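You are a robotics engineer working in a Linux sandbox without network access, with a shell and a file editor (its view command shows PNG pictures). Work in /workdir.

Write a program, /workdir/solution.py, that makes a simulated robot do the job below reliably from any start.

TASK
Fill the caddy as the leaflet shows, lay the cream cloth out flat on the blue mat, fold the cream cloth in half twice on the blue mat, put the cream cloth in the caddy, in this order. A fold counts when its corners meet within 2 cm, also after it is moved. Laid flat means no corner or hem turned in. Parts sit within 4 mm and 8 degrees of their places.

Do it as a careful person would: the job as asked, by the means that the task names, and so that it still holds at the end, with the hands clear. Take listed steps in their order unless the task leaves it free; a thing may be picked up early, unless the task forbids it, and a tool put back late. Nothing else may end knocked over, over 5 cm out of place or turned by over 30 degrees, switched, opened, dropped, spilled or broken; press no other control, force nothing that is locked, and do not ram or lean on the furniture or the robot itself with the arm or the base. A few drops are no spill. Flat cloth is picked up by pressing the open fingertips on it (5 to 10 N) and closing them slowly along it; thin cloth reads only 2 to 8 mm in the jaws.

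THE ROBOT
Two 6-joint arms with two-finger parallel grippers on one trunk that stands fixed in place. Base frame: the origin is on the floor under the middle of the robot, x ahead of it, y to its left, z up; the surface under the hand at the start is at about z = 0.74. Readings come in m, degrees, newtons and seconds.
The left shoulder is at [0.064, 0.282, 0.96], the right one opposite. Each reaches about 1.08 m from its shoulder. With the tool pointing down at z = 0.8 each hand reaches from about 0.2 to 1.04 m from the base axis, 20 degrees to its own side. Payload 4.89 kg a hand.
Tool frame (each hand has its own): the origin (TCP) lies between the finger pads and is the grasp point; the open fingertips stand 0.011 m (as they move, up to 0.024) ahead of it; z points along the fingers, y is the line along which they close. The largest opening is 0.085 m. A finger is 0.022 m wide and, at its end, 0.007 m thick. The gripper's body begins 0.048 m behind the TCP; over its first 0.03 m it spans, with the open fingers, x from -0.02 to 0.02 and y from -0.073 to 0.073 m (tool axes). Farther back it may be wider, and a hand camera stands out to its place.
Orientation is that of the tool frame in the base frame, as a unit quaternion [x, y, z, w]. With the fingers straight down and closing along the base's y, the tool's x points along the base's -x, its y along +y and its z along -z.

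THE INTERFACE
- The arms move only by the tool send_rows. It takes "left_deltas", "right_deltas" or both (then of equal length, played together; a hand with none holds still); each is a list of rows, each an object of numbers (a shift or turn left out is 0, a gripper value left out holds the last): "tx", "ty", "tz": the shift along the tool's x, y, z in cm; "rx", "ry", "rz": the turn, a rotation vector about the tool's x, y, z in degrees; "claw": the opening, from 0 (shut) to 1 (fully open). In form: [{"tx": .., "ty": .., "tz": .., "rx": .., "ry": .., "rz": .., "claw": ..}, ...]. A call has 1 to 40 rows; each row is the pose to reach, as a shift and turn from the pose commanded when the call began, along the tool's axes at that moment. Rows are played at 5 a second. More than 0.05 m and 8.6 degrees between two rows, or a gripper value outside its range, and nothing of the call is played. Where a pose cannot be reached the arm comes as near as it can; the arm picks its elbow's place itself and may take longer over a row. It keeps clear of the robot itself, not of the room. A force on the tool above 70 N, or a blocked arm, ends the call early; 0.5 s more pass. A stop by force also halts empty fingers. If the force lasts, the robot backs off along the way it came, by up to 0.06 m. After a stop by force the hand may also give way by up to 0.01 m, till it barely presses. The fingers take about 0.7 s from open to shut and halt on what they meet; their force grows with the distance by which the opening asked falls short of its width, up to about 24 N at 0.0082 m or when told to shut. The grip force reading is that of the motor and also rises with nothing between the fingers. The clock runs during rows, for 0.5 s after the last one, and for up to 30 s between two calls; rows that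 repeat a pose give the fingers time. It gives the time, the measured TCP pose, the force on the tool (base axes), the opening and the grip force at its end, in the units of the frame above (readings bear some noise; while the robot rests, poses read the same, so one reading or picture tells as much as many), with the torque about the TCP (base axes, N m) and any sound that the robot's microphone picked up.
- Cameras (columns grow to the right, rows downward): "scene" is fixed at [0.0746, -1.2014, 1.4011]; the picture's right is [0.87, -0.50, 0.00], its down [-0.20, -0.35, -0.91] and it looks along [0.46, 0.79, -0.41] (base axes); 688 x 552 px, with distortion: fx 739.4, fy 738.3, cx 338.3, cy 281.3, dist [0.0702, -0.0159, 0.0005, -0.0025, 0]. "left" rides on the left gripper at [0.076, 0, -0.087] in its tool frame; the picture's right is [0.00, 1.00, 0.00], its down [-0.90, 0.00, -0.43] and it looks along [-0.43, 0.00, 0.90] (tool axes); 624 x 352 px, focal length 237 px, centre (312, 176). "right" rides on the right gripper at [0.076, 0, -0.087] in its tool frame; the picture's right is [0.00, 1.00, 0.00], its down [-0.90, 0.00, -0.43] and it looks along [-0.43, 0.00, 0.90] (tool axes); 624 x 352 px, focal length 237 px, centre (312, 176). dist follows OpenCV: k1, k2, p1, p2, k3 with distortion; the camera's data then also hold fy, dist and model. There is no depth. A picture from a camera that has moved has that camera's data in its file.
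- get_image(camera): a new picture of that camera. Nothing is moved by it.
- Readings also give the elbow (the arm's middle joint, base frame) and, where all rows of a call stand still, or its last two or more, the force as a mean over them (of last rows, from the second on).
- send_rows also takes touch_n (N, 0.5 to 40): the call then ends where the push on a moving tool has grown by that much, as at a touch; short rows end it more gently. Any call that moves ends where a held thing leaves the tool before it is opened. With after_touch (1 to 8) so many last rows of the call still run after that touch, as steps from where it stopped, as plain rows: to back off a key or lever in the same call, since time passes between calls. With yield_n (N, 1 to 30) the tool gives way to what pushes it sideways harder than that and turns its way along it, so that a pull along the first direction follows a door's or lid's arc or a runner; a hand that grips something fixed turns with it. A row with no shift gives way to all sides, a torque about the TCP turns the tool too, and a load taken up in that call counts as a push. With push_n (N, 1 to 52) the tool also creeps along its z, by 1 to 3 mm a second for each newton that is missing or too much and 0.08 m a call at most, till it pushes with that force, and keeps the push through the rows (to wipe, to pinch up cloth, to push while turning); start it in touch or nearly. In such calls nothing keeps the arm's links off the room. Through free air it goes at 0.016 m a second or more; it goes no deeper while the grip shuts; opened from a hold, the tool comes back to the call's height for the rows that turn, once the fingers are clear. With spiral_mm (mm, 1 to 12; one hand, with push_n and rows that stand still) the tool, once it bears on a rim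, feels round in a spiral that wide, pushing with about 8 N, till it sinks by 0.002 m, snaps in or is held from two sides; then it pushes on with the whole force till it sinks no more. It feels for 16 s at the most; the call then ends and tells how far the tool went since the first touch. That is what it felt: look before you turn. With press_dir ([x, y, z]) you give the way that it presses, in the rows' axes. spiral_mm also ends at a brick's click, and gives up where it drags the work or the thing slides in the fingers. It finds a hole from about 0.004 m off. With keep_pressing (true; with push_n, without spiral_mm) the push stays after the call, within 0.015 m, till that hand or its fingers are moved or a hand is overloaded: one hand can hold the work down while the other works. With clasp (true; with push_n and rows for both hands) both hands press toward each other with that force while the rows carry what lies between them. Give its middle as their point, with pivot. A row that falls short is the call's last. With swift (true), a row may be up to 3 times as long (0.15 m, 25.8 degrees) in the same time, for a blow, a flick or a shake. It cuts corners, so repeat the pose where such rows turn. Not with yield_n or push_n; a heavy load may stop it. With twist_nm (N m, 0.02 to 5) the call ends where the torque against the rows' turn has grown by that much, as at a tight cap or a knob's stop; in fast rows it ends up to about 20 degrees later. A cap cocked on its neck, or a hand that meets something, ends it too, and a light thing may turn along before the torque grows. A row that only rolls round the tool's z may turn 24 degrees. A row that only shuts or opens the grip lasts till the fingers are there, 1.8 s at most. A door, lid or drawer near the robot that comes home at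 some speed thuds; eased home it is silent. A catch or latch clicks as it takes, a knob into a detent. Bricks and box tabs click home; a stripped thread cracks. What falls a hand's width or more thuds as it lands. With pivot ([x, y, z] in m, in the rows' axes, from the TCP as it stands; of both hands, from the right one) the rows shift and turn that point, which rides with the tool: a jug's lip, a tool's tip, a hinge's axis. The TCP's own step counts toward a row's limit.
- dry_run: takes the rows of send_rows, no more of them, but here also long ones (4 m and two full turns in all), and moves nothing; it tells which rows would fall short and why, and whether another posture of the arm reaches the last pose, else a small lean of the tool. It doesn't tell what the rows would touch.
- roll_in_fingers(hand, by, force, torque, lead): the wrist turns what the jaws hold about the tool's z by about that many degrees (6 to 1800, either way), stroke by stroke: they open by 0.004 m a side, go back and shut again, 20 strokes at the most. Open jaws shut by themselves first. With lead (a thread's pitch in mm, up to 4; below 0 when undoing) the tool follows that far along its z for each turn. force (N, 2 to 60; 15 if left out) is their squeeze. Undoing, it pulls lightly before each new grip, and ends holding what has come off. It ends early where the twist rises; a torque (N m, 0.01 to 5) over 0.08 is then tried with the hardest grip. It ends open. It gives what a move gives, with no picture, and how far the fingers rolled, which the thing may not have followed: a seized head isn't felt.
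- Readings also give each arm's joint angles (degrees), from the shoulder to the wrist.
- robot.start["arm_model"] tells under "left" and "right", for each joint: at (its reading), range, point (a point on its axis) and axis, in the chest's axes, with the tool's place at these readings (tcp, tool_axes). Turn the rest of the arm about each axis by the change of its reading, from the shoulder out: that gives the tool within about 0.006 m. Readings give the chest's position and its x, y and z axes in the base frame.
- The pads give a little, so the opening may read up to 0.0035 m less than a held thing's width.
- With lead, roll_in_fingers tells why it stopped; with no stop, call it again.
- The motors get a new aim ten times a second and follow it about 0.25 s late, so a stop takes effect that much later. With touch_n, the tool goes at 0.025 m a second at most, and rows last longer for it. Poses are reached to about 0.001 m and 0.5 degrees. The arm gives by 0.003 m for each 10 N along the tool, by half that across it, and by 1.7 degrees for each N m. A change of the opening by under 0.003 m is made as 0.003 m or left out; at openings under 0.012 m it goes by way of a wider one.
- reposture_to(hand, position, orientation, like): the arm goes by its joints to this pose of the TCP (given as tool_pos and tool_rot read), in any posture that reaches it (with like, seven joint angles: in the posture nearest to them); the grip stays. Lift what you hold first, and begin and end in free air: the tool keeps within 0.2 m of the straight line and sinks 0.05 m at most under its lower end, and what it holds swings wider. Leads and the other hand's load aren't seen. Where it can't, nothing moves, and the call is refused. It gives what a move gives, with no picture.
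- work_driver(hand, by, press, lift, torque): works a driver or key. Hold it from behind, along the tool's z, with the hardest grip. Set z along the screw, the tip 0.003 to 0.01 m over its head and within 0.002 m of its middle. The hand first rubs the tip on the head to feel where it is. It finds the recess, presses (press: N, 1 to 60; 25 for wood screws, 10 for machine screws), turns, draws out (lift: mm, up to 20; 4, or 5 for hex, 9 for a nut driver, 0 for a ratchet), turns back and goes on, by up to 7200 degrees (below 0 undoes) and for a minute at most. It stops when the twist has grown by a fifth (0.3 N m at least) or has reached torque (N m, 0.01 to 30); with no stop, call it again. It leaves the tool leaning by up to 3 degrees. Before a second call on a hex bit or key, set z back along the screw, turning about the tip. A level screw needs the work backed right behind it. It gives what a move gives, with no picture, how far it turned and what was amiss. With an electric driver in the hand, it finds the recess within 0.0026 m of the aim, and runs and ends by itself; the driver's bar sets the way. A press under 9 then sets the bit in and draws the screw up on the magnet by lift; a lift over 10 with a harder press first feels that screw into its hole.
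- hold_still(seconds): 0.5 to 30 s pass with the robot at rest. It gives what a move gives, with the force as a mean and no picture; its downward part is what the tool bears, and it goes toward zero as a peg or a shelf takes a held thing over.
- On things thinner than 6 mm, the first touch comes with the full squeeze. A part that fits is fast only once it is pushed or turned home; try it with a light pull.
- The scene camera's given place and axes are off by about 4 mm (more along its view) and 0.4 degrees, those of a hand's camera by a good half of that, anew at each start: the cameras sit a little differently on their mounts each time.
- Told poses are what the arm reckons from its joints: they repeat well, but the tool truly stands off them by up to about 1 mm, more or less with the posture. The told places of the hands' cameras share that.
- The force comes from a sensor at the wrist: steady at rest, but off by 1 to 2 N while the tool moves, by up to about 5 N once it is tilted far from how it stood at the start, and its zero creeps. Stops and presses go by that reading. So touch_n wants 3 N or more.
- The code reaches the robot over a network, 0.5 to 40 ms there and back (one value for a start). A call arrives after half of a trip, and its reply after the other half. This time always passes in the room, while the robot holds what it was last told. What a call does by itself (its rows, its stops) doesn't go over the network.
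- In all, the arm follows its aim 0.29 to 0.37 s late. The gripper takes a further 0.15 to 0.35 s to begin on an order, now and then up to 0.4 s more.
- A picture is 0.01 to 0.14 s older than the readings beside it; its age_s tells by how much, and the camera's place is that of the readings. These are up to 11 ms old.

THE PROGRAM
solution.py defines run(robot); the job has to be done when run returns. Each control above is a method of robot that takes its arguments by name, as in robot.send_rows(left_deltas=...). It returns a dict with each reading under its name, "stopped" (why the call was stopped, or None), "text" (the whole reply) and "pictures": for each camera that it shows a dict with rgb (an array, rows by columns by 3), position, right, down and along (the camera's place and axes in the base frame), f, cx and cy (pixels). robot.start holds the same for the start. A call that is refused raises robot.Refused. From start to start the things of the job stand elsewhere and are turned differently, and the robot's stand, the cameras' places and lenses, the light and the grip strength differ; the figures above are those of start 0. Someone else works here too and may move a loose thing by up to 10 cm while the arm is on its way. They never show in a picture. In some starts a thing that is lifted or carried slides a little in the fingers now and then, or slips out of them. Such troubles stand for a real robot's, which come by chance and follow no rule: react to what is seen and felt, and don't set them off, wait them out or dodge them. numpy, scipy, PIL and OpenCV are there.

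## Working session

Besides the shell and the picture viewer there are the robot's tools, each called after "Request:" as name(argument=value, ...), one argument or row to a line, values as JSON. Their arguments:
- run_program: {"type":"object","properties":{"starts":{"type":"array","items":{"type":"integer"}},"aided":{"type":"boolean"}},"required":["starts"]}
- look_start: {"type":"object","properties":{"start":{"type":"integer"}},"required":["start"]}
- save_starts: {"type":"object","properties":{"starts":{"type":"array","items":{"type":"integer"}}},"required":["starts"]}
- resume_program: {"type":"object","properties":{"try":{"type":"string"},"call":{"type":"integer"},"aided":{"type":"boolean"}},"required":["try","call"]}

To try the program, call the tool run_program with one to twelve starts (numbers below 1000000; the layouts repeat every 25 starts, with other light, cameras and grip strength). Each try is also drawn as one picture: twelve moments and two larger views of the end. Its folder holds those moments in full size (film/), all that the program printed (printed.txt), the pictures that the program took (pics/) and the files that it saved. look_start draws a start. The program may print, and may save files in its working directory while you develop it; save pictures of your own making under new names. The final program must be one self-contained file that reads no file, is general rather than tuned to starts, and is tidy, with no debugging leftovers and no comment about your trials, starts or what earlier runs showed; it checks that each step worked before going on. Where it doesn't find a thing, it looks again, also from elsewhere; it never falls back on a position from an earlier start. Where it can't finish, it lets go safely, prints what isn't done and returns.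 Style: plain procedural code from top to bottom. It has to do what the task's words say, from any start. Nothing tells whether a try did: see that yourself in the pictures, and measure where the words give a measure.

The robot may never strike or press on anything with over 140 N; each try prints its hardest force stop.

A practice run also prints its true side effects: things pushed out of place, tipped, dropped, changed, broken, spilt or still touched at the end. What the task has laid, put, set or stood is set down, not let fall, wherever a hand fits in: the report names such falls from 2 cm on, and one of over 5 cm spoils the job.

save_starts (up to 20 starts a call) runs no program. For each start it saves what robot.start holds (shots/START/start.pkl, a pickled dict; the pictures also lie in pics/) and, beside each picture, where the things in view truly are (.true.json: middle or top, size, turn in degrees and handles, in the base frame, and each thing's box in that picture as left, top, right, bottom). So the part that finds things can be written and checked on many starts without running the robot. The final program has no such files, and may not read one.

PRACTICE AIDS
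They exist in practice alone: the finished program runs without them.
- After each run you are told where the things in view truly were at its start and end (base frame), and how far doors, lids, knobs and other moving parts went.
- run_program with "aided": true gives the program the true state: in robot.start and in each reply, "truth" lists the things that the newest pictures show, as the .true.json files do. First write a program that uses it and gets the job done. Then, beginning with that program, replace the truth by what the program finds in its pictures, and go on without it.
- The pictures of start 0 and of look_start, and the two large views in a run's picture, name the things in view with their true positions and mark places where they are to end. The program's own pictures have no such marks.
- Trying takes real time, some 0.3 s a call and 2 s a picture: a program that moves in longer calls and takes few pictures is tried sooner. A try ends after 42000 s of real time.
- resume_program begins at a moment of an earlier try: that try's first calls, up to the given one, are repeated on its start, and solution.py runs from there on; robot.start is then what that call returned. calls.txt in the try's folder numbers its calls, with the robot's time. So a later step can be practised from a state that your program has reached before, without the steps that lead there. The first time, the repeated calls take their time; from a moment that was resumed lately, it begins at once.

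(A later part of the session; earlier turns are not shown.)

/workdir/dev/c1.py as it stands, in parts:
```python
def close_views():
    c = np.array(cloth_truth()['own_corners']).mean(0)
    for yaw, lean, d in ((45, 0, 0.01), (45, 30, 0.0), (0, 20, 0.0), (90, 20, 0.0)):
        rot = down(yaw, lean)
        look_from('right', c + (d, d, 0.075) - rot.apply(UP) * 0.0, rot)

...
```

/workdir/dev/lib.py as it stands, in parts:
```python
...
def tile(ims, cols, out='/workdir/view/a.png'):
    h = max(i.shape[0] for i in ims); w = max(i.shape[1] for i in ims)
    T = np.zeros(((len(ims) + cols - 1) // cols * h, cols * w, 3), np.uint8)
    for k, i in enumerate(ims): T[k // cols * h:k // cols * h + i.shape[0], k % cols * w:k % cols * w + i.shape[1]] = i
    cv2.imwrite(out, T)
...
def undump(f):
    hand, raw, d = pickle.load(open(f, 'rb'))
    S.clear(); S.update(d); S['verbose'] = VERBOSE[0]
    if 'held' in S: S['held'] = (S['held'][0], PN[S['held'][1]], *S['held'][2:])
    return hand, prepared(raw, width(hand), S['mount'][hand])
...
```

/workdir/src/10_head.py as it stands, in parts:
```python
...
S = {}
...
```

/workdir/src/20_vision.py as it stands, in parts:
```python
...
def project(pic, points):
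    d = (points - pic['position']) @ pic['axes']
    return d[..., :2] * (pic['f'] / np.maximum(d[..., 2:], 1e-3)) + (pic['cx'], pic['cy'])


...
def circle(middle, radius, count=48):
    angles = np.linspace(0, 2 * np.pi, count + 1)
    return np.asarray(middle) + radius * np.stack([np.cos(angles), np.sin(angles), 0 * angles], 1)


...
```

```bash
cd /workdir && cat src/50_parts.py dev/devlog.py dev/c1.py dev/build.py dev/lib.py dev/show.sh
```

```text
# ---------------------------------------------------------------- the survey

def first_found(what, find, hand, views):
    """Looks from one view after the other till find sees the thing."""
    for place, rot in views:
        found = find(look_from(hand, np.array(place), rot))
        if found is not None:
            return found
    raise Trouble(f'the {what} was not found')


def locate_caddy():
    x, y = S['mat'][:2] + (0, -0.35)
    S['caddy'] = first_found('caddy', lambda pic: find_caddy(pic, (x, y), 0.17, np.arange(-30, 31, 3)), 'right',
                             [((x + 0.04, y + dy, 1.04), down(0, lean)) for dy, lean in ((0, -20), (0.1, -20), (-0.05, -5))])


def calibrate(hand, outline, place, rot, slack, views):
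    """Finds how a camera sits on its mount from views of a known thing. Gives that thing's pose, or None."""
    views = [(within_reach(hand, place + rot.apply(shift), axes), axes, FULL_OPEN) for shift, axes in views]
    send(hand, *views[0])
    pics = []
    for view in views:
        move({hand: [view] * 2})
        pics.append(look(hand))
    place, rot, mount, share = fit_edges(pics, outline, place, rot, slack, mount_slack=(0.003, 0.3), reach=9)
    log('calibrated', hand, mount[:3] * 1000, np.degrees(mount[3:]), share, place)
    if share > 0.6:
        S['mount'][hand] = mount
        return place, rot


def locate_mat():
    S['mat'] = first_found('mat', find_mat, 'right', [((x, y, 1.06), down(0, -20))
                                                      for x, y in ((0.72, -0.15), (0.65, -0.25), (0.78, -0.05))])


def locate_cloth():
    x, y = S['mat'][:2]
    S['cloth'] = first_found('cloth', cloth_outline, 'left',
                             [((x + dx, y + dy, 1.02), down(0, -20)) for dx, dy in ((-0.02, 0.33), (0, 0.1), (0.1, 0.4))])


def note_parts(pic, parts, fallen=False):
    for part in parts:
        found = find_part(pic, part, fallen=fallen) if part.name not in S['parts'] else None
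        if found is not None:
            S['parts'][part.name] = found
            log('  saw', part.name, found[0], found[1].apply(UP))


def table_views():
    """Views that between them show the whole table from several sides."""
    views = [('left', 0.06, 0.36, 0, 0), ('left', 0.10, 0.27, 0, 15), ('left', 0.08, 0.44, -20, 15),
             ('left', 0.02, 0.42, 0, -20), ('right', 0.04, 0, 0, -10), ('right', 0.04, -0.35, 0, -10),
             ('left', 0.12, 0.25, 45, 10), ('left', 0.12, 0.48, -45, 10), ('right', 0.06, -0.5, 0, 15),
             ('right', 0.06, 0, 0, 20)]
    return [(hand, at(S['mat'][:2] + (x, y), 1.04), down(yaw, lean)) for hand, x, y, yaw, lean in views]


def survey():
    """Finds the mat, the caddy, the leaflet and the parts."""
    move({hand: [(at(pose(hand)[0], 1.06), None, FULL_OPEN), (np.array([0.65, 0.27 * side, 1.06]), down(), FULL_OPEN)]
          for hand, side in HANDS.items()})
    locate_mat()
    for _ in range(3):
        locate_caddy()
        caddy = calibrate('right', caddy_outline, *S['caddy'], (0.005, 0.005, 0, 0, 0, 2),
                          [((0.06, 0, 0.22), down(0, -15)), ((0.11, -0.02, 0.15), down(-60)), ((0.13, 0, 0.14), down()),
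                           ((0.11, 0.03, 0.15), down(90)), ((0.11, 0.02, 0.15), down(135))])
        if caddy:
            S['caddy'] = caddy
            break
    else:
        raise Trouble('the camera could not be set true on the caddy')
    locate_mat()
    x, y = S['mat'][:2]
    S['leaflet'] = first_found('leaflet', find_leaflet, 'right',
                               [((x + 0.03, y + dy, 1.02), down(0, 15)) for dy in (-0.05, 0.08, -0.15)])
    log('mat', S['mat'], 'leaflet', S['leaflet'][0], heading(S['leaflet'][1].apply((1, 0, 0))))
    calibrate('left', mat_outline, S['mat'], Rot.identity(), (0.0007, 0.0007, 0, 0, 0, 0),
              [((0, 0.05, 0.24), down(0, -20)), ((0, 0.02, 0.19), down(-90, -10)), ((0, 0.02, 0.19), down(-45, 5))])
    locate_cloth()
    for hand, place, rot in table_views()[:4]:
        if len(S['parts']) < len(PARTS):
            note_parts(look_from(hand, place, rot), PARTS)


# ---------------------------------------------------------------- filling the caddy

def search(part):
    """Looks for a part from view after view, whether it stands or lies."""
    views = table_views()
    views.sort(key=lambda view: np.linalg.norm(view[1][:2] - S['lost_at'][:2]) if 'lost_at' in S else 0)
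    for hand, place, rot in views:
        note_parts(look_from(hand, place, rot), [part], fallen=True)
        if part.name in S['parts']:
            return True
    return False


def gap_for(part):
    return 2 * part.radius + 0.024


def plan_grip(part, place, rot):
    """The hand and the pose with which to take a part: within reach, clear of the rest, as upright as can be."""
    axis = rot.apply(UP)
    points = hand_points(gap_for(part))
    if axis[2] > 0.7:
        grips = [(place + axis * part.grip, down(yaw, lean), abs(lean) * 2e-4 + abs(yaw - 45) * 1e-5)
                 for yaw in range(-120, 121, 15) for lean in (0, 15, 30, 40, -15, -30)]
    else:
        raise Trouble(f'the {part.name} does not stand')
    plans = []
    for hand in HANDS:
        for tcp, axes, cost in grips:
            reach = min(reach_left(hand, tcp + UP * rise, axes) for rise in (0, 0.145))
            room = clearance(tcp + axes.apply(points) + UP * np.array([0, 0.05, 0.1])[:, None, None], part)
            direct = hand == 'right' and axes.apply(UP)[2] < -0.999 and tcp[1] < S['mat'][1] + MAT_HALF[1]
            if reach > 0 and (direct or hand == 'left' or tcp[1] < S['mat'][1]):
                plans.append((2 * min(reach, 0.015) + min(room, 0.02) - cost + 0.01 * direct, room, hand, tcp, axes, direct))
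    if not plans:
        raise Trouble(f'the {part.name} is out of reach')
    best = max(plans, key=lambda plan: plan[0])
    log('  grip', best[2], best[3], 'z', best[4].apply(UP), 'yaw', heading(-best[4].apply((1, 0, 0))), 'room', best[1])
    return best[2:]


def pick_up(part):
    """Takes hold of a part after a close look at it. Gives the hand, and whether it can go straight to the caddy."""
    for _ in range(5):
        place, rot = S['parts'].pop(part.name)
        S['lost_at'] = place
        hand, tcp, axes, direct = plan_grip(part, place, rot)
        top = max(p[2] for p in (place, place + rot.apply(UP * part.height))) + 0.05
        send(hand, at(tcp, max(top, tcp[2] + 0.06)), axes, gap_for(part))
        found = find_part(look(hand), part, near=place, fallen=True)
        if found is None:
            raise Trouble(f'the {part.name} is no longer there')
        shift = middle_of(part, *found) - middle_of(part, place, rot)
        log('  close', found[0], 'shift', shift, 'axis', found[1].apply(UP), truth_of(part, *found))
        if np.linalg.norm(shift) < 0.012 and found[1].apply(UP) @ rot.apply(UP) > 0.98:
            break
        S['parts'][part.name] = found
    else:
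        raise Trouble(f'the {part.name} is seen at a new place each time')
    tcp = tcp + shift
    move({hand: [(at(tcp, pose(hand)[0][2] - 0.02), axes, None)]})
    if move({hand: [(tcp, axes, None)]}, step=0.02, touch_n=8):
        raise Trouble(f'the fingers met something on the way to the {part.name}')
    play({hand: stay(hand, ROLL_GRIP * (part is ROLL), 4)})
    log('  width', width(hand), reading(hand, 'finger_force'))
    if not holds_part(hand) or width(hand) > 2 * part.radius + 0.004:
        raise Trouble(f'the {part.name} is not in the fingers')
    place, rot = found
    place = place - axes.apply((0, 1, 0)) * axes.inv().apply(middle_of(part, place, rot) - pose(hand)[0])[1]
    hold(hand, part, place, rot)
    return hand, direct


def holds_part(hand):
    return width(hand) > 0.012 and reading(hand, 'finger_force') > 1.5


def hold(hand, part, place, rot):
    """Notes how the part sits in the hand."""
    tcp, axes = pose(hand)
    S['held'] = hand, part, axes.inv().apply(place - tcp), axes.inv() * rot


def held_pose():
    hand, _, place, rot = S['held']
    tcp, axes = pose(hand)
    return tcp + axes.apply(place), axes * rot


def look_at_held():
    """Corrects how the part sits in the hand from a new picture; gives that picture with the part blanked."""
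    hand, part = S['held'][:2]
    pic = look(hand)
    found = find_held(pic, part, pose(hand), *held_pose())
    if not holds_part(hand):
        raise Trouble(f'the {part.name} is no longer in the fingers')
    if found is None: log('  NOT SEEN in hand')  # DEV
    found = found or held_pose()
    log('  held', (found[0] - held_pose()[0]) * 1000, found[1].apply(UP), truth_of(part, *found))
    hold(hand, part, *found)
    return without(pic, part, *found)


def upright_at(foot, yaw=None):
    """The waypoint at which the held part stands upright with its foot at a place."""
    hand, _, place, rot = S['held']
    axes = Rot.align_vectors([UP], [held_pose()[1].apply(UP)])[0] * pose(hand)[1]
    if yaw is not None:
        axes = turn('z', yaw + 90 - heading(axes.apply((0, 1, 0)))) * axes
    return foot - axes.apply(place), axes, None


def carry(foot, yaw):
    """Carries the held part, upright, to just over a place; it goes only as high as it has to."""
    hand, part = S['held'][:2]
    start, front = held_pose()[0], S['mat'][0] + 0.16
    for rise in np.arange(0.02, 0.15, 0.025):
        z = max(start[2] + rise, foot[2])
        feet = [at(start, z), at((min(start[0], front), start[1]), z), at(foot, z)]
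        way = [upright_at(feet[0]), upright_at(feet[1]), upright_at(feet[2], yaw), upright_at(foot, yaw)]
        points = [np.linspace(a + circle((0, 0, 0), part.radius, 8), b + circle((0, 0, 0), part.radius, 8), 30)
                  for a, b in zip(feet, feet[1:])]
        points += [np.linspace(*[tcp + axes.apply(hand_points(2 * part.radius)) for tcp, axes, _ in leg], 30)
                   for leg in zip(way, way[1:3])]
        if min(clearance(p[2:], part) for p in points) > 0.012:
            break
    log('  carry', rise)
    move({hand: way}, step=0.03)


def let_go(rise=0.0):
    hand, part = S['held'][:2]
    S['parts'][part.name] = held_pose()
    del S['held']
    tcp, axes = pose(hand)
    move({hand: stay(hand, gap_for(part)) + [(at(tcp, max(tcp[2] + 0.06, 0.9)), axes, None)]}, step=0.025)


def stand_on_mat():
    """Stands the held part on the middle of the mat, where both hands reach it."""
    hand, part = S['held'][:2]
    foot = S['mat'] + (0, 0.02, 0)
    now = heading(pose(hand)[1].apply((0, 1, 0))) - 90
    yaws = sorted(range(-120, 121, 15), key=lambda yaw: abs((yaw - now + 180) % 360 - 180))
    yaw = max(yaws, key=lambda yaw: min(reach_left(hand, *upright_at(foot + UP * 0.1, yaw)[:2]), 0.01))
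    other = 'left' if hand == 'right' else 'right'
    move({other: way_to(other, at((0.6, foot[1] + 0.38 * HANDS[other]), 0.98), down(), FULL_OPEN)})
    carry(foot + UP * 0.02, yaw)
    look_at_held()
    move({hand: [upright_at(foot + UP * 0.008)]})
    if not move({hand: [upright_at(foot - UP * 0.015)]}, step=0.003, touch_n=3):
        raise Trouble(f'the {part.name} did not meet the mat')
    log('  set', held_pose()[0] - foot)
    let_go()
    S['parts'][part.name] = at(S['parts'][part.name][0], MAT_Z), Rot.identity()


def aim_at_seat(part):
    """Looks at the held part and at its seat; gives the place of the seat, or None if the caddy has been moved."""
    pic = look_at_held()
    for seated in PARTS[:min(S['filled'], 3)]:
        pic = without(pic, seated, seat_of(seated), Rot.identity())
    place, rot, _, share = fit_edges([pic], caddy_outline, *S['caddy'], (0.002, 0.002, 0, 0, 0, 0.5), reach=7)
    log('  caddy', (place - S['caddy'][0]) * 1000, share, truth_of(None, place, rot))
    if share < 0.55:
        return None
    S['caddy'] = place, rot
    if part is STOPPER:
        place, rot, _, share = fit_edges([pic], part_outline(ROLL), seat_of(ROLL), Rot.identity(),
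                                         (0.003, 0.003, 0, 0, 0, 0), reach=9)
        log('  roll', (place - seat_of(ROLL)) * 1000, share, truth_of(ROLL, place, rot))
        return at(place, seat_of(part)[2]) if share > 0.4 else None
    return seat_of(part)


def push_home(seat):
    """Pushes on the held part, giving way sideways, for as long as it sinks toward its seat."""
    for _ in range(8):
        before = pose('right')[0][2]
        play({'right': stay('right', None, 6)}, push_n=10, yield_n=1.5)
        log('  push', held_pose()[0] - seat, reading('right', 'contact_force'), reading('right', 'torque'))
        if before - pose('right')[0][2] < 0.001 or held_pose()[0][2] < seat[2]:
            break
    move({'right': [(pose('right')[0] + UP * 0.0003 * reading('right', 'contact_force')[2], None, None)]})


def insert():
    """Puts the part in the right hand into its seat, aiming from over the caddy's plain floor."""
    part = S['held'][1]
    mouth = TABLE_Z + part.mouth
    beside = S['caddy'][1].apply((-0.075, -0.2 * part.seat[1], 0))
    carry(at(seat_of(part) + beside, mouth + 0.015), 90)
    for miss in [np.zeros(3)] * 2 + list(circle((0, 0, 0), 0.001, 4)[:4]):
        move({'right': [upright_at(at(seat_of(part) + beside, mouth + 0.015))]}, step=0.02)
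        seat = aim_at_seat(part)
        if seat is None:
            stand_on_mat()
            locate_caddy()
            raise Trouble('the caddy has been moved')
        move({'right': [upright_at(at(seat + miss, mouth + rise)) for rise in (0.015, 0.008)]}, step=0.02)
        touched = move({'right': [upright_at(seat + miss - UP * 0.012)]}, step=0.004, touch_n=6)
        above = held_pose()[0][2] - seat[2]
        log('  down', touched, above, reading('right', 'contact_force'), reading('right', 'torque'))
        if touched and above > 0.003:
            push_home(seat)
        if touched and held_pose()[0][2] - seat[2] < 0.003:
            let_go()
            return
        move({'right': [(pose('right')[0] + UP * (mouth + 0.012 - held_pose()[0][2]), None, None)]}, step=0.01)
    stand_on_mat()
    raise Trouble(f'the {part.name} does not go in')


def free_hands():
    """Sets down what is held where it is, opens the hands and lifts them."""
    for hand in HANDS:
        tcp, axes = pose(hand)
        if S.get('held', [None])[0] == hand:
            S['lost_at'] = tcp
            if holds_part(hand):
                move({hand: [(at(tcp, TABLE_Z + 0.02), axes, None)]}, step=0.004, touch_n=4)
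            del S['held']
        if tcp[2] < 0.92:
            opening = min(width(hand) + 0.024, FULL_OPEN)
            move({hand: stay(hand, opening) + [(at(tcp, 0.93), axes, opening)]}, step=0.025)


def put_in_caddy(part):
    for _ in range(12):
        try:
            if part.name not in S['parts'] and not search(part):
                raise Trouble(f'the {part.name} was not found')
            hand, direct = pick_up(part)
            if not direct:
                stand_on_mat()
                continue
            insert()
            move({'right': [(pose('right')[0] + (0, -0.02, 0.02), None, FULL_OPEN)]})
            if is_seated(look('right'), part):
                S['parts'][part.name] = seat_of(part), Rot.identity()
                log('  in', truth_of(part, seat_of(part), Rot.identity()))
                return
            del S['parts'][part.name]
        except Trouble as trouble:
            log('TROUBLE', trouble, [pose(h)[0] for h in HANDS])
            free_hands()
            S['robot'].get_image(camera='scene')  # DEV
            if any(t in str(trouble) for t in ('not found', 'not stand', 'not go in', 'caddy has')): raise  # DEV
    raise Trouble(f'the {part.name} could not be put in')


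def fill_caddy():
    for part in PARTS:
        log('PART', part.name)
        put_in_caddy(part)
        S['filled'] += 1


import os, time
np.set_printoptions(precision=4, suppress=True, linewidth=200)
_NAMES = {'starch bottle': 'blue starch bottle', 'stain stick': 'yellow stain stick', 'clothes brush': 'round clothes brush', 'lint roll': 'green lint roll', 'stopper': 'orange stopper'}
def log(*a):
    t = S['now']['time'] if 'now' in S else 0
    line = f'{t:6.1f} ' + ' '.join(f'{x:.4g}' if isinstance(x, float) else str(x) for x in a)
    if 'robot' in S:
        with open('log.txt', 'a') as f: f.write(line + '\n')
    elif S.get('verbose'): print(line)
def truth_of(part, place, rot):
    name = _NAMES[part.name] if part else 'caddy'
    T = [t for t in S.get('truth') or [] if t['name'] == name and 'centre' in t]
    if not T: return ''
    c = middle_of(part, place, rot) if part else place + UP * 0.032
    return f"| err {np.round((c - T[0]['centre']) * 1000, 1)} tilt {T[0]['tilt']}"
def true_cloth():
    T = [t for t in S.get('truth') or S['now'].get('truth') or [] if t['name'] == 'cream cloth']
    return T[0] if T else None
def variant():
    return int(os.getcwd().split('start')[-1]) // 25
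def dump(hand, reply):
    import pickle, inspect
    S['truth'] = reply.get('truth')
    S['n'] = S.get('n', 0) + 1
    d = {k: v for k, v in S.items() if k not in ('robot', 'now', 'held')}
    d['now'] = {k: v for k, v in S['now'].items() if k not in ('pictures', 'arm_model')}
    if 'held' in S: d['held'] = (S['held'][0], S['held'][1].name, *S['held'][2:])
    who = [f.function for f in inspect.stack()[2:5] if f.function != 'look_from'][0]
    pickle.dump((hand, dict(reply['pictures'][hand]), d), open(f"d{S['n']:03d}_{who}.pkl", 'wb'))
def restore(robot, f):
    import pickle, glob
    d = pickle.load(open(sorted(glob.glob('/workdir/runs/' + f))[-1], 'rb'))[2]
    S.clear(); S.update(d); S.update(robot=robot, now=robot.start)
    if 'held' in S: S['held'] = (S['held'][0], {p.name: p for p in PARTS}[S['held'][1]], *S['held'][2:])
def cloth_truth():
    T = [t for t in (S['now'].get('truth') or []) if t['name'] == 'cream cloth']
    T = T or [t for t in (S.get('truth') or []) if t['name'] == 'cream cloth']
    return T[0] if T else None
def cloth_report(seen=None):
    t = cloth_truth()
    if t is None: return ''
    C = np.array(t['own_corners'])[[1, 2, 3, 0]]
    s = f"true {np.round((C - S['mat']) * 1000).astype(int).tolist()} open {t['lies_open']} top {t['top_z']}"
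    D = np.linalg.norm(C[:, None] - C[None], axis=-1) * 1000
    if D.max() < 120:
        return f"at {np.round((C.mean(0) - S['mat']) * 1000).astype(int).tolist()} {np.round((C - C.mean(0)) * 1000).astype(int).tolist()} top {t['top_z']} SPREAD {D.max():.0f}"
    elif D[0, 1] < 150: s += f" PAIRS {np.round((C[0] - C[1])[:2] * 1000)} {np.round((C[3] - C[2])[:2] * 1000)}"
    else: s += f" sides {D[0,1]:.0f} {D[1,2]:.0f} {D[2,3]:.0f} {D[3,0]:.0f}"
    if seen is not None: s += f" seen-true {np.round((seen - C[:, :2]) * 1000).astype(int).tolist()}"
    return s
def quick_start(robot):
    """skips the parts: mat, caddy from the truth, cameras calibrated on the mat"""
    S.clear()
    S.update(robot=robot, now=robot.start, mount={hand: np.zeros(6) for hand in HANDS}, parts={}, filled=0)
    S['mat'] = np.array([t for t in robot.start['truth'] if t['name'] == 'blue mat'][0]['top'])
    S['caddy'] = at(S['mat'][:2] + (-0.015, -0.37), TABLE_Z), Rot.identity()
    for hand, side in HANDS.items():
        calibrate(hand, mat_outline, S['mat'], Rot.identity(), (0.0003, 0.0003, 0, 0, 0, 0),
              [((0, 0.05 * side, 0.24), down(0, -20)), ((0, 0.02 * side, 0.19), down(-90 * side, -10)), ((0, 0.02 * side, 0.19), down(-45 * side, 5))])
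def spread_true():
    C = np.array(cloth_truth()['own_corners'])
    return np.linalg.norm(C[:, None] - C[None], axis=-1).max()

def close_views():
    c = np.array(cloth_truth()['own_corners']).mean(0)
    for yaw, lean, d in ((45, 0, 0.01), (45, 30, 0.0), (0, 20, 0.0), (90, 20, 0.0)):
        rot = down(yaw, lean)
        look_from('right', c + (d, d, 0.075) - rot.apply(UP) * 0.0, rot)

def run(robot):
    quick_start(robot)
    n = int(os.getcwd().split('start')[-1])
    k = STARTS.index(n)
    S['V2'] = [(20, 0.0153, -10, 0.019), (12, 0.014, -16, 0.0185), (0, -0.002, -22, 0.018), (30, 0.0165, -4, 0.018)][k % 4]
    S['V3'] = [(0.757, -0.06), (0.763, -0.06), (0.77, -0.06)][k // 4]
    log('VARIANT', S['V2'], S['V3'])
    try:
        outline = lay_flat()
        log('FOLD1'); first_fold(outline)
        outline = see_cloth(S['mat'] - (0.09, 0, 0))
        log('FOLD2'); second_fold(outline)
        outline = see_cloth(np.array(cloth_truth()['own_corners']).mean(0) + (0.07, 0.08, 0))
        if spread_true() < 0.05:
            close_views()
            log('STOW'); stow(outline)
    except Trouble as trouble:
        log('GAVE UP', trouble)
STARTS = [4, 9, 18, 20, 29, 34, 43, 45, 54, 59, 68, 70]
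"""build.py dev [extra files replacing 90_run] | build.py final"""
import glob, sys, re, ast
files = sorted(glob.glob('/workdir/src/*.py'))
if sys.argv[1] == 'dev':
    s = ''.join(open(f).read() for f in files + ['/workdir/dev/devlog.py'] + sys.argv[2:])
else:
    s = ''.join(open(f).read() for f in files)
    drop = set()
    for n in ast.walk(ast.parse(s)):
        if isinstance(n, ast.Expr) and isinstance(n.value, ast.Call) and getattr(n.value.func, 'id', '') == 'log':
            drop |= set(range(n.lineno, n.end_lineno + 1))
    s = ''.join(l for k, l in enumerate(s.splitlines(True), 1) if k not in drop and '# DEV' not in l)
compile(s, 'solution.py', 'exec')
open('/workdir/solution.py', 'w').write(s)
print(len(s.splitlines()), 'lines')
import glob, json, sys, re, os
for _f in sorted(glob.glob('/workdir/src/[0-8]*.py')) + ['/workdir/dev/devlog.py']:
    exec(compile(open(_f).read(), _f, 'exec'))
np.set_printoptions(precision=4, suppress=True, linewidth=170)
def load(f, w=0.085, mount=np.zeros(6)):
    j = json.load(open(f.replace('.png', '.json')))
    j['rgb'] = cv2.imread(f)[..., ::-1].copy()
    p = prepared(j, w, mount); p['file'] = f
    return p
def draw(p, outline, place, rot, im=None, k=2, col=(0, 255, 0)):
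    if im is None:
        im = cv2.resize((p['rgb'][..., ::-1] * (0.6 + 0.4 * p['clear'][..., None])).astype(np.uint8), None, fx=k, fy=k, interpolation=cv2.INTER_CUBIC)
    if outline is not None:
        for u in project(p, place + outline(p, place, rot).mean(1) @ rot.as_matrix().T):
            u = np.round((u + 0.5) * k - 0.5).astype(int)
            if 0 <= u[0] < im.shape[1] and 0 <= u[1] < im.shape[0]: im[u[1], u[0]] = col
    return im
def tile(ims, cols, out='/workdir/view/a.png'):
    h = max(i.shape[0] for i in ims); w = max(i.shape[1] for i in ims)
    T = np.zeros(((len(ims) + cols - 1) // cols * h, cols * w, 3), np.uint8)
    for k, i in enumerate(ims): T[k // cols * h:k // cols * h + i.shape[0], k % cols * w:k % cols * w + i.shape[1]] = i
    cv2.imwrite(out, T)
import pickle
PN = {p.name: p for p in PARTS}
def undump(f):
    hand, raw, d = pickle.load(open(f, 'rb'))
    S.clear(); S.update(d); S['verbose'] = VERBOSE[0]
    if 'held' in S: S['held'] = (S['held'][0], PN[S['held'][1]], *S['held'][2:])
    return hand, prepared(raw, width(hand), S['mount'][hand])
VERBOSE = [False]
#!/bin/bash
# show.sh RUN pattern [starts]
r=$1; p=$2; shift; shift
for d in $( [ $# -gt 0 ] && for k in "$@"; do echo runs/${r}_start$k; done || ls -d runs/${r}_start* ); do echo "== $d"; grep -E "$p" $d/log.txt | sed 's/array//g; s/np.float64//g; s/  */ /g' | cut -c1-${W:-210}; done
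```

```bash
cd /workdir && W=230 dev/show.sh 042 'VARIANT|FOLD2|plan|5mm|pinched|AGAIN|mid |hang|laid|cloth .*(at |PAIRS)|STOW|END|over|gathered' 9 18 34 43 59 68 | awk '/==/{p=0;print} /VARIANT/{print} /FOLD2/{p=1} p' | head -120; ls runs/042_start9
```

```text
== runs/042_start9
 19.0 VARIANT (12, 0.014, -16, 0.0185) (0.757, -0.06)
 94.9 FOLD2
 94.9 plan 0.03 {'left': ((0.5700000000000001), 12), 'right': ((0.6805000000000002), -16)} -0.13 near -0.169 width 0.143
 105.1 5mm [(0.0043, (3.7)), (0.0037, (0.2))]
 106.7 pinched [(0.0019, (42.8), ([0.3, 1.1, 7.7])), (0.0015, (42.9), ([ 0.5, -1.2, 7.8]))]
 106.7 mid true [[-154, -156, 1], [-153, -161, 1], [-158, 154, 1], [-165, 161, 2]] open 0.47 top 0.762 PAIRS [-1. 5.] [-7. 7.] [([-0.1529, -0.0009, 0.0035]), ([-0.0456, -0.0011, 0.0037])]
 110.7 hang at [-156, -164, 13] [[9, -14, 4], [7, -14, -1], [-6, 12, -1], [-9, 16, -2]] top 0.928 SPREAD 35
 116.1 laid at [-158, -94, 2] [[2, 1, 1], [6, -3, 0], [1, 1, 0], [-9, 2, -1]] top 0.772 SPREAD 16
 124.7 cloth 0.02321 at [-158, -94, 2] [[2, 1, 1], [5, -3, 0], [1, 1, 0], [-9, 2, -1]] top 0.769 SPREAD 15
 140.7 STOW
 152.3 gathered 0.0056 26.4 at [-152, -60, 9] [[3, -2, 1], [5, 4, -4], [0, 2, -3], [-8, -4, 5]] top 0.78 SPREAD 17
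 157.5 over at [-107, -351, 46] [[4, -3, 3], [4, 5, 0], [0, 4, 1], [-7, -6, -4]] top 0.814 SPREAD 16
 159.5 laid 0.004 43.1 at [-108, -440, 15] [[4, -2, 5], [4, 5, 0], [0, 4, 1], [-8, -5, -5]] top 0.783 SPREAD 16
 165.7 END at [-107, -459, 2] [[4, -7, 1], [4, 4, -1], [-2, 1, 0], [-7, 3, 0]] top 0.775 SPREAD 15
== runs/042_start18
 21.4 VARIANT (0, -0.002, -22, 0.018) (0.757, -0.06)
 93.7 FOLD2
 93.7 plan 0.01281 {'left': ((0.6040000000000001), 0), 'right': ((0.7310000000000002), -22)} -0.13 near -0.169 width 0.143
 108.5 5mm [(0.0029, (1.3)), (0.0038, (4.9))]
 114.5 pinched [(0.0016, (26.8), ([-0.6, 1.9, 6.1])), (0.0038, (4.9), ([-2.2, -3. , 8.3]))]
 118.0 AGAIN [(0.0016, (26.9), ([-1. , 1.9, 6.2])), (0.0016, (26.8), ([-0.8, -0.4, -0.2]))]
 118.0 mid true [[-159, -153, 1], [-157, -159, 1], [-156, 153, 1], [-159, 166, 1]] open 0.48 top 0.772 PAIRS [-2. 6.] [-3. 13.] [([-0.1704, -0.0008, 0.0012]), ([-0.046 , -0.0019, 0.0051])]
 122.0 hang at [-154, -161, 14] [[8, -16, 3], [7, -17, -2], [-5, 13, -1], [-11, 18, 0]] top 0.931 SPREAD 39
 127.5 laid at [-150, -93, 1] [[3, -2, 1], [4, -4, 0], [3, 4, 0], [-12, 1, 0]] top 0.771 SPREAD 17
 136.2 cloth 0.02305 at [-152, -94, 2] [[4, -2, 0], [5, -3, -1], [3, 4, 0], [-10, 2, -1]] top 0.77 SPREAD 16
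 152.4 STOW
 165.0 gathered 0.0051 18.2 at [-146, -63, 5] [[4, 1, 5], [4, 2, 1], [3, 1, -1], [-11, -3, -4]] top 0.778 SPREAD 18
 170.3 over at [-108, -355, 43] [[1, 0, 5], [4, 3, 1], [3, 3, -1], [-9, -6, -4]] top 0.817 SPREAD 17
 172.3 laid 0.0045 26.9 at [-108, -445, 14] [[1, 1, 5], [4, 3, 1], [3, 2, -1], [-9, -6, -3]] top 0.787 SPREAD 16
 178.7 END at [-111, -462, 3] [[1, -3, 3], [3, -1, 0], [6, 6, -2], [-10, -1, -1]] top 0.779 SPREAD 18
== runs/042_start34
 21.7 VARIANT (12, 0.014, -16, 0.0185) (0.763, -0.06)
 94.6 FOLD2
 94.6 plan 0.03 {'left': ((0.5730000000000001), 12), 'right': ((0.6815000000000002), -16)} -0.13 near -0.166 width 0.141
 105.9 5mm [(0.0052, (3.7)), (0.0036, (0.))]
 112.0 pinched [(0.0052, (3.7), ([ 1.3, -0.8, 7.4])), (0.0016, (32.6), ([-0.1, -1.7, 7.9]))]
 120.2 AGAIN [(0.0036, (5.), ([ 0.6, 1. , -1.4])), (0.0016, (32.4), ([-0.3, -1.7, 8.2]))]
 123.4 AGAIN [(0.0024, (33.4), ([ 0.3, 1.1, -1.4])), (0.0016, (33.3), ([-0.4, -1.6, 8.1]))]
 123.4 mid true [[-161, -147, 1], [-155, -160, 1], [-155, 154, 1], [-161, 166, 1]] open 0.48 top 0.764 PAIRS [-6. 13.] [-6. 12.] [([-0.15 , -0.0021, 0.0034]), ([-0.0447, 0.0001, 0.0038])]
 127.5 hang at [-152, -150, 13] [[-6, -10, 14], [3, -15, -5], [-1, 3, -2], [4, 22, -7]] top 0.93 SPREAD 39
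 133.1 laid at [-157, -90, 2] [[-5, 9, 0], [5, -6, 1], [1, -1, 1], [-2, -3, -1]] top 0.774 SPREAD 19
 142.0 cloth 0.02309 at [-158, -91, 2] [[-5, 10, 0], [5, -6, 1], [1, -1, 1], [-1, -2, -1]] top 0.773 SPREAD 19
 158.4 STOW
 171.9 gathered 0.0036 32.7 at [-147, -63, 18] [[-10, 12, 22], [3, -3, -1], [1, -3, -5], [4, -5, -15]] top 0.791 SPREAD 43
 177.2 over at [-114, -357, 56] [[-9, 12, 27], [5, -5, 0], [3, -4, -10], [3, -3, -18]] top 0.83 SPREAD 49
 179.3 laid 0.0036 32.8 at [-113, -444, 30] [[-8, 18, 27], [5, -6, 2], [3, -7, -10], [1, -5, -19]] top 0.803 SPREAD 52
 185.5 END at [-116, -461, 6] [[-7, -3, 6], [4, -3, -3], [-1, 5, 1], [3, 2, -4]] top 0.774 SPREAD 15
== runs/042_start43
 20.4 VARIANT (0, -0.002, -22, 0.018) (0.763, -0.06)
 153.9 FOLD2
 153.9 plan 0.01281 {'left': ((0.6050000000000001), 0), 'right': ((0.7310000000000002), -22)} -0.13 near -0.168 width 0.142
 165.0 5mm [(0.0044, (1.2)), (0.0044, (3.7))]
 171.2 pinched [(0.0016, (29.7), ([-1.2, 1.6, 5.8])), (0.0044, (3.2), ([-0.1, -3.3, 8.1]))]
 179.0 AGAIN [(0.0016, (29.9), ([-1.7, 1.7, 6.2])), (0.0016, (30.2), ([ 0.1, -1. , 1.2]))]
 179.0 mid true [[-159, -153, 1], [-157, -159, 1], [-158, 154, 1], [-160, 166, 1]] open 0.48 top 0.773 PAIRS [-2. 6.] [-2. 12.] [([-0.1698, -0.0006, 0.0015]), ([-0.0466, -0.002 , 0.005 ])]
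 183.2 hang at [-153, -145, 13] [[9, -16, 1], [4, -15, -3], [-6, 12, 0], [-9, 18, 1]] top 0.931 SPREAD 38
 188.7 laid at [-155, -87, 10] [[5, -7, 2], [4, -7, 0], [-4, 16, 4], [-7, -3, -7]] top 0.774 SPREAD 24
 197.5 cloth 0.02209 at [-155, -87, 7] [[5, -7, 1], [5, -7, -1], [-3, 15, 5], [-7, -2, -5]] top 0.773 SPREAD 24
 214.0 STOW
 226.7 gathered 0.0044 23.3 at [-152, -53, 17] [[4, -2, -1], [2, -4, -2], [-7, 11, 14], [1, -6, -10]] top 0.792 SPREAD 30
 232.2 over at [-114, -357, 58] [[4, -1, -1], [1, -2, -2], [-6, 10, 15], [2, -6, -11]] top 0.826 SPREAD 32
 234.4 laid 0.0044 23.2 at [-114, -445, 34] [[4, -2, -1], [1, -3, -2], [-6, 11, 14], [1, -7, -10]] top 0.8 SPREAD 31
 240.6 END at [-114, -475, 6] [[7, -5, -1], [2, -6, -1], [-3, 3, 7], [-5, 6, -5]] top 0.781 SPREAD 17
== runs/042_start59
 19.8 VARIANT (12, 0.014, -16, 0.0185) (0.77, -0.06)
 107.0 FOLD2
 107.0 plan 0.03 {'left': ((0.5700000000000001), 12), 'right': ((0.6805000000000002), -16)} -0.13 near -0.169 width 0.143
 118.3 5mm [(0.0032, (2.)), (0.0032, (0.1))]
 119.9 pinched [(0.0016, (35.9), ([-1. , 1.7, 6.6])), (0.0016, (36.2), ([2.2, 1.3, 5.9]))]
 119.9 mid true [[-153, -158, 1], [-151, -163, 1], [-160, 152, 1], [-164, 165, 1]] open 0.47 top 0.763 PAIRS [-2. 5.] [-4. 13.] [([-0.1525, -0.0013, 0.0034]), ([-0.045 , -0.0003, 0.004 ])]
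 124.0 hang at [-147, -160, 7] [[5, -15, 3], [7, -15, -1], [-3, 13, 0], [-9, 18, -2]] top 0.928 SPREAD 37
 129.5 laid at [-148, -100, 2] [[5, -2, 1], [4, -2, 0], [1, 3, 0], [-11, 1, -1]] top 0.77 SPREAD 16
 138.2 cloth 0.02316 at [-148, -101, 2] [[5, -2, 1], [5, -2, 0], [1, 3, 0], [-11, 2, -1]] top 0.769 SPREAD 17
 154.5 STOW
 166.6 gathered 0.004 35.5 at [-146, -58, 8] [[7, -4, 1], [5, 3, -1], [-1, 2, 1], [-11, 0, 0]] top 0.773 SPREAD 18
 171.9 over at [-111, -346, 50] [[7, -6, 0], [5, 2, -1], [-1, 1, 1], [-12, 2, -2]] top 0.815 SPREAD 21
 173.9 laid 0.004 36.3 at [-110, -437, 32] [[7, -4, 1], [5, 3, -1], [-1, 2, 1], [-11, 0, -3]] top 0.796 SPREAD 19
 180.1 END at [-110, -459, 2] [[7, -8, 1], [6, -2, -1], [1, 3, 0], [-14, 6, 1]] top 0.773 SPREAD 25
== runs/042_start68
 20.4 VARIANT (0, -0.002, -22, 0.018) (0.77, -0.06)
 133.0 FOLD2
 133.0 plan 0.01109 {'left': ((0.6070000000000001), 0), 'right': ((0.7330000000000002), -22)} -0.13 near -0.166 width 0.142
 143.2 5mm [(0.0041, (0.7)), (0.0037, (0.))]
 144.9 pinched [(0.0015, (42.9), ([0. , 0.1, 6.1])), (0.0015, (42.6), ([ 1.9, -1.4, 6.4]))]
 144.9 mid true [[-157, -154, 1], [-154, -159, 1], [-155, 152, 1], [-158, 166, 1]] open 0.48 top 0.773 PAIRS [-3. 5.] [-3. 14.] [([-0.1668, -0.0016, 0.001 ]), ([-0.044 , -0.0017, 0.0046])]
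 149.2 hang at [-153, -142, 14] [[5, -15, 2], [8, -15, -3], [-4, 12, 1], [-10, 18, 1]] top 0.93 SPREAD 38
 154.7 laid at [-155, -94, 2] [[4, -1, 2], [7, -3, 1], [-1, 2, -1], [-9, 2, -1]] top 0.77 SPREAD 17
 163.8 cloth 0.02293 at [-155, -94, 2] [[3, -1, 2], [6, -3, 1], [-1, 2, -1], [-9, 2, -1]] top 0.771 SPREAD 16
 180.3 STOW
 197.8 gathered 0.007 17.2 at [-149, -57, 9] [[5, -3, 2], [4, 5, -2], [-2, 3, 0], [-9, -6, -1]] top 0.777 SPREAD 17
 203.1 over at [-111, -349, 48] [[5, -5, 3], [5, 4, 0], [-2, 3, 2], [-9, -2, -7]] top 0.817 SPREAD 17
 205.2 laid 0.0063 15.3 at [-110, -438, 30] [[5, -5, 5], [5, 4, 1], [-2, 3, 2], [-10, 0, -7]] top 0.799 SPREAD 20
 211.4 END at [-107, -460, 2] [[6, -6, 1], [6, -1, -1], [-1, 2, 0], [-12, 5, 0]] top 0.779 SPREAD 22
calls.txt
d001_calibrate.pkl
d002_calibrate.pkl
d003_calibrate.pkl
d004_calibrate.pkl
d005_calibrate.pkl
d006_calibrate.pkl
d007_first_found.pkl
d008_see_cloth.pkl
d009_see_cloth.pkl
d010_see_cloth.pkl
d011_see_cloth.pkl
d012_see_cloth.pkl
d013_see_cloth.pkl
d014_see_cloth.pkl
d015_see_cloth.pkl
d016_see_cloth.pkl
d017_see_cloth.pkl
d018_see_cloth.pkl
d019_see_cloth.pkl
d020_close_views.pkl
d021_close_views.pkl
d022_close_views.pkl
d023_close_views.pkl
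d024_stow.pkl
film
film.png
log.txt
pics
printed.txt
solution.py
```

```bash
cd /workdir && cat > dev/t21.py <<'E'
exec(open('/workdir/dev/lib.py').read())
ims=[]
for r in sys.argv[1:]:
    for f in sorted(glob.glob(f'/workdir/runs/{r}/d*close_views.pkl')):
        hand,p=undump(f)
        t=[t for t in S['truth'] if t['name']=='cream cloth'][0]
        C=np.array(t['own_corners'])[[1,2,3,0]]
        uv=project(p,C); c=uv.mean(0).astype(int)
        k=4
        im=cv2.resize(p['rgb'][...,::-1].astype(np.uint8),None,fx=k,fy=k,interpolation=cv2.INTER_CUBIC)
        for i,u in enumerate(uv):
            u=((u+.5)*k).astype(int); cv2.circle(im,tuple(map(int,u)),2,[(0,0,255),(0,255,0),(255,0,0),(0,255,255)][i],-1)
        l,t0=max(c[0]-60,0)*k,max(c[1]-55,0)*k
        ims.append(im[t0:t0+100*k,l:l+120*k])
tile(ims,4)
E
python3 dev/t21.py 042_start9 042_start34 042_start43
```

```text
(no output)
```

View /workdir/view/a.png

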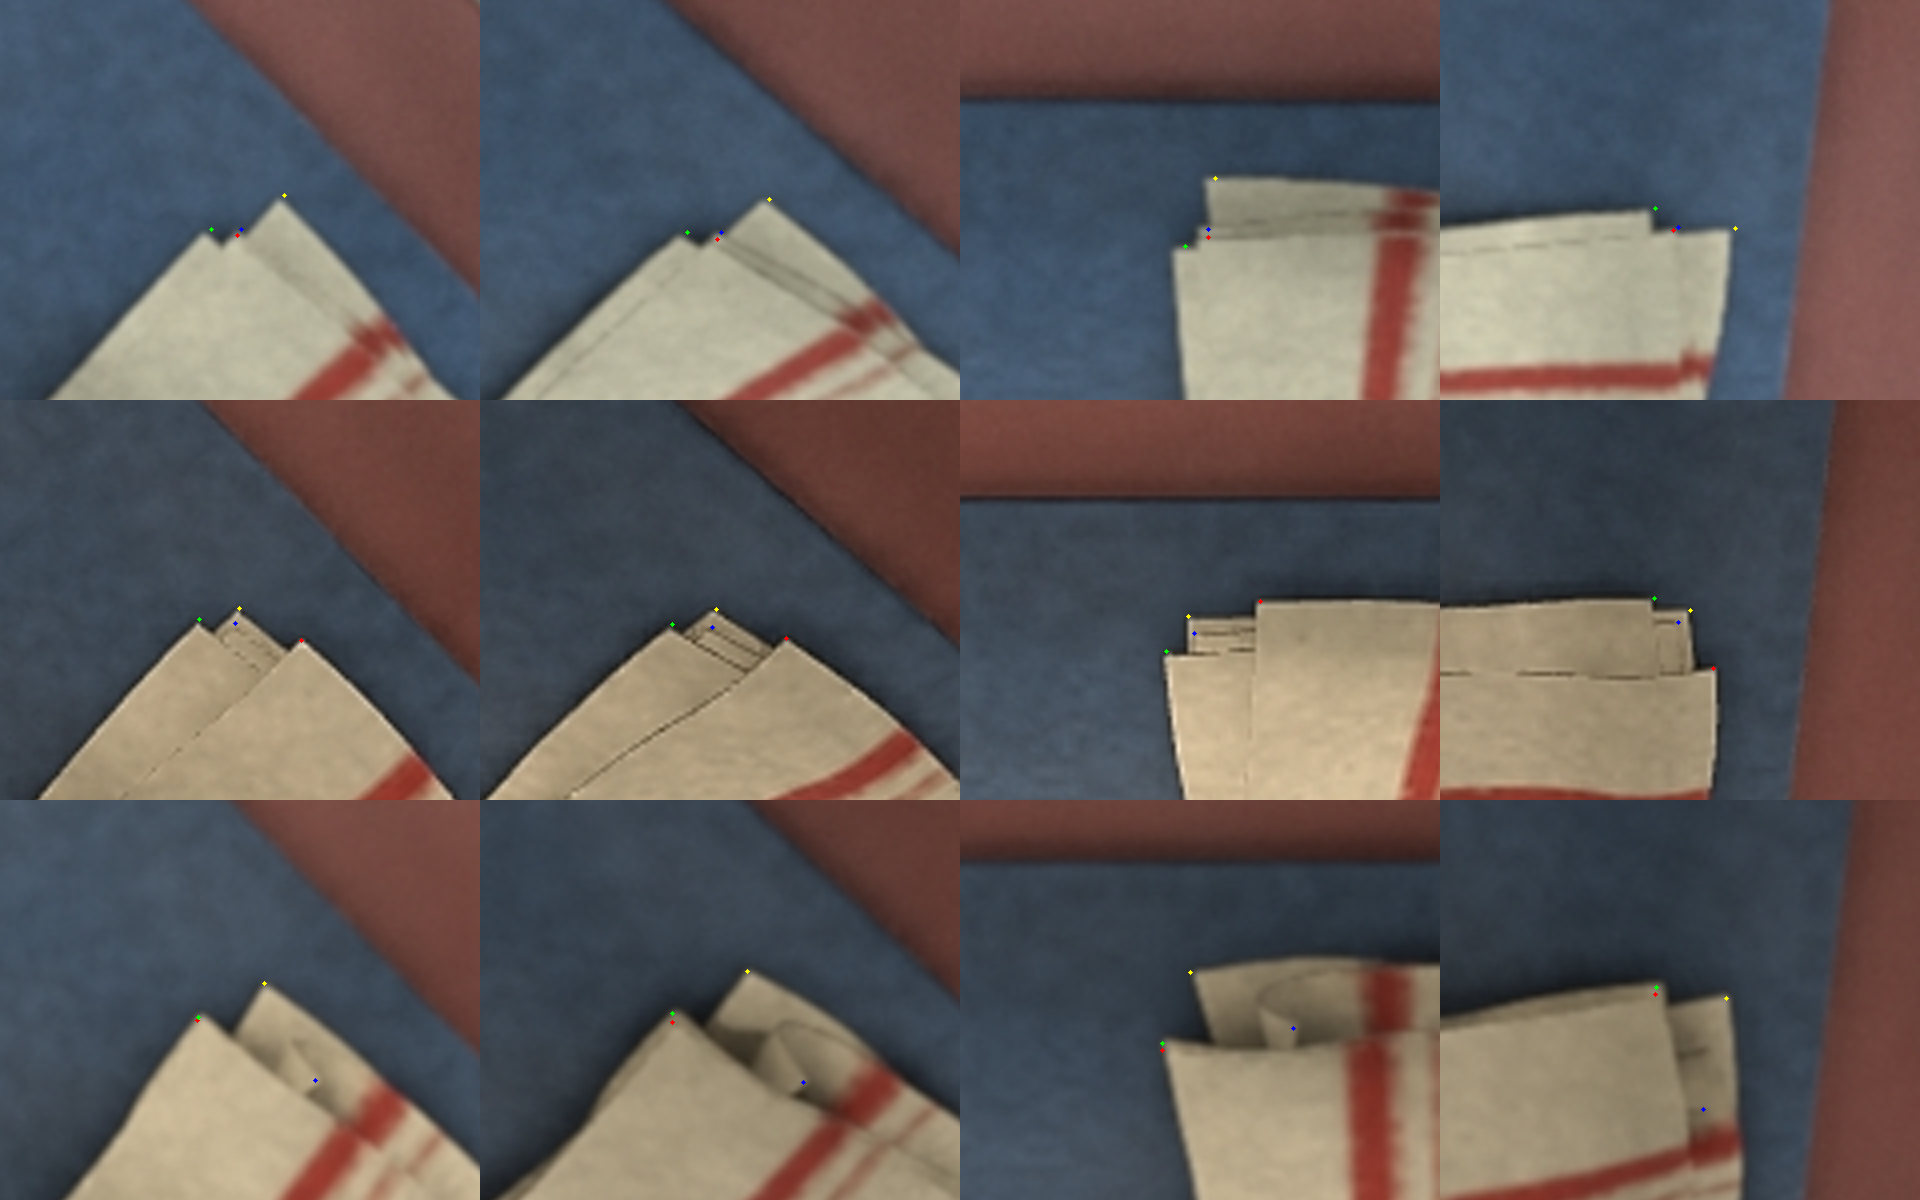

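```bash
cd /workdir && W=200 dev/show.sh 042 'FOLD1|sides \[|cloth .*sides' | awk '/==/{print;next} /cloth/{c=$0;next} /sides/{sub(/.*open/,"open",c); print $0, "|", c} /FOLD1/{print}' | cut -c1-200
```

```text
== runs/042_start18
 71.6 sides [339.5004 280.6002 331. 280.4568] | open 1.0 top 0.758 sides 280 333 279 342 seen-true [[0, 2], [1, 2], [1, 0], [0, 0]]
 71.6 FOLD1
== runs/042_start20
 70.7 sides [337.5033 280.1446 336.5093 279.1792] | open 1.0 top 0.749 sides 279 338 279 340 seen-true [[0, 2], [1, 2], [0, 0], [0, -1]]
 70.7 FOLD1
== runs/042_start29
 70.0 sides [337.4404 211.5006 335.563 280.166 ] | open 0.89 top 0.762 sides 211 339 280 341 seen-true [[0, 2], [0, 2], [1, -1], [1, -1]]
 83.3 sides [337.0134 278.0288 337.0134 278.0288] | open 1.0 top 0.749 sides 280 339 279 339 seen-true [[0, 1], [-2, 1], [-1, -1], [0, -1]]
 83.3 FOLD1
== runs/042_start34
 64.1 sides [340.5004 280.6002 327.0015 279.7892] | open 0.99 top 0.766 sides 280 328 279 342 seen-true [[0, 1], [1, 1], [1, 0], [0, 0]]
 73.3 sides [341. 280.6002 331.5034 279.5174] | open 1.0 top 0.758 sides 280 333 280 341 seen-true [[0, 0], [1, 1], [0, -1], [1, 0]]
 73.3 FOLD1
== runs/042_start4
 76.1 sides [337.7632 211.8112 326.0383 277.3464] | open 0.86 top 0.767 sides 212 327 278 341 seen-true [[-1, 3], [-1, 1], [1, 0], [2, 0]]
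 86.1 sides [338.0015 277.0072 327. 278.1456] | open 0.97 top 0.758 sides 281 326 280 340 seen-true [[1, 2], [-3, 0], [0, 1], [2, 0]]
 136.0 sides [337.5004 282.0071 331.0136 279.6292] | open 0.99 top 0.758 sides 281 333 280 340 seen-true [[-1, 2], [0, 1], [1, -1], [2, 0]]
 136.0 FOLD1
== runs/042_start43
 71.7 sides [341. 281.1139 325.5096 279.4897] | open 0.97 top 0.763 sides 280 326 278 342 seen-true [[0, 1], [1, 1], [1, 1], [-1, 0]]
 81.5 sides [340.5004 280.6288 328.5004 280.2508] | open 0.98 top 0.76 sides 280 329 280 342 seen-true [[0, 1], [1, 1], [0, 0], [0, 0]]
 131.1 sides [341.0059 280.6288 336.006 280.8247] | open 1.0 top 0.752 sides 281 337 280 342 seen-true [[0, 1], [0, 1], [1, 0], [0, 0]]
 131.1 FOLD1
== runs/042_start45
 72.0 sides [339.5033 275.6311 332.5094 279.9295] | open 1.0 top 0.749 sides 276 334 279 341 seen-true [[1, 1], [1, 2], [1, 0], [1, 0]]
 72.0 FOLD1
== runs/042_start54
 70.3 sides [338.5004 279.5756 337.5004 279.6006] | open 1.0 top 0.748 sides 279 339 279 339 seen-true [[0, 0], [1, 1], [1, -1], [1, 0]]
 70.3 FOLD1
== runs/042_start59
 74.7 sides [340. 280.5753 330.5095 278.4601] | open 1.0 top 0.762 sides 281 333 279 342 seen-true [[0, 1], [0, 2], [-1, -1], [0, -1]]
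 85.4 sides [340.0015 281.064 333.0135 279.3027] | open 0.99 top 0.759 sides 281 335 280 341 seen-true [[0, 0], [0, 1], [0, -1], [1, -1]]
 85.4 FOLD1
== runs/042_start68
 63.5 sides [340.0015 281.5999 326.0061 279.3287] | open 0.97 top 0.766 sides 281 328 280 342 seen-true [[-1, 1], [0, 2], [0, 0], [0, -1]]
 74.0 sides [341.0015 281.575 328.0015 280.1794] | open 0.97 top 0.762 sides 281 330 280 341 seen-true [[-1, 0], [0, 2], [1, 0], [0, 0]]
 111.0 sides [340.0015 281.1139 332.0015 281.4551] | open 0.99 top 0.761 sides 280 335 280 342 seen-true [[-1, 1], [0, 2], [1, -1], [0, -1]]
 111.0 FOLD1
== runs/042_start70
 69.0 sides [338.5092 280.216 333.0015 278.9884] | open 1.0 top 0.752 sides 280 335 278 341 seen-true [[0, 2], [0, 1], [1, -1], [0, -1]]
 69.0 FOLD1
== runs/042_start9
 61.4 sides [339.507 211.8584 334.006 280.6083] | open 0.89 top 0.768 sides 211 337 281 342 seen-true [[-1, 1], [0, 1], [0, -2], [0, -1]]
 73.7 sides [339.0236 278.2175 336.0238 278.3523] | open 1.0 top 0.748 sides 280 338 280 341 seen-true [[0, 1], [-2, 1], [-2, -1], [0, -1]]
 73.7 FOLD1
```

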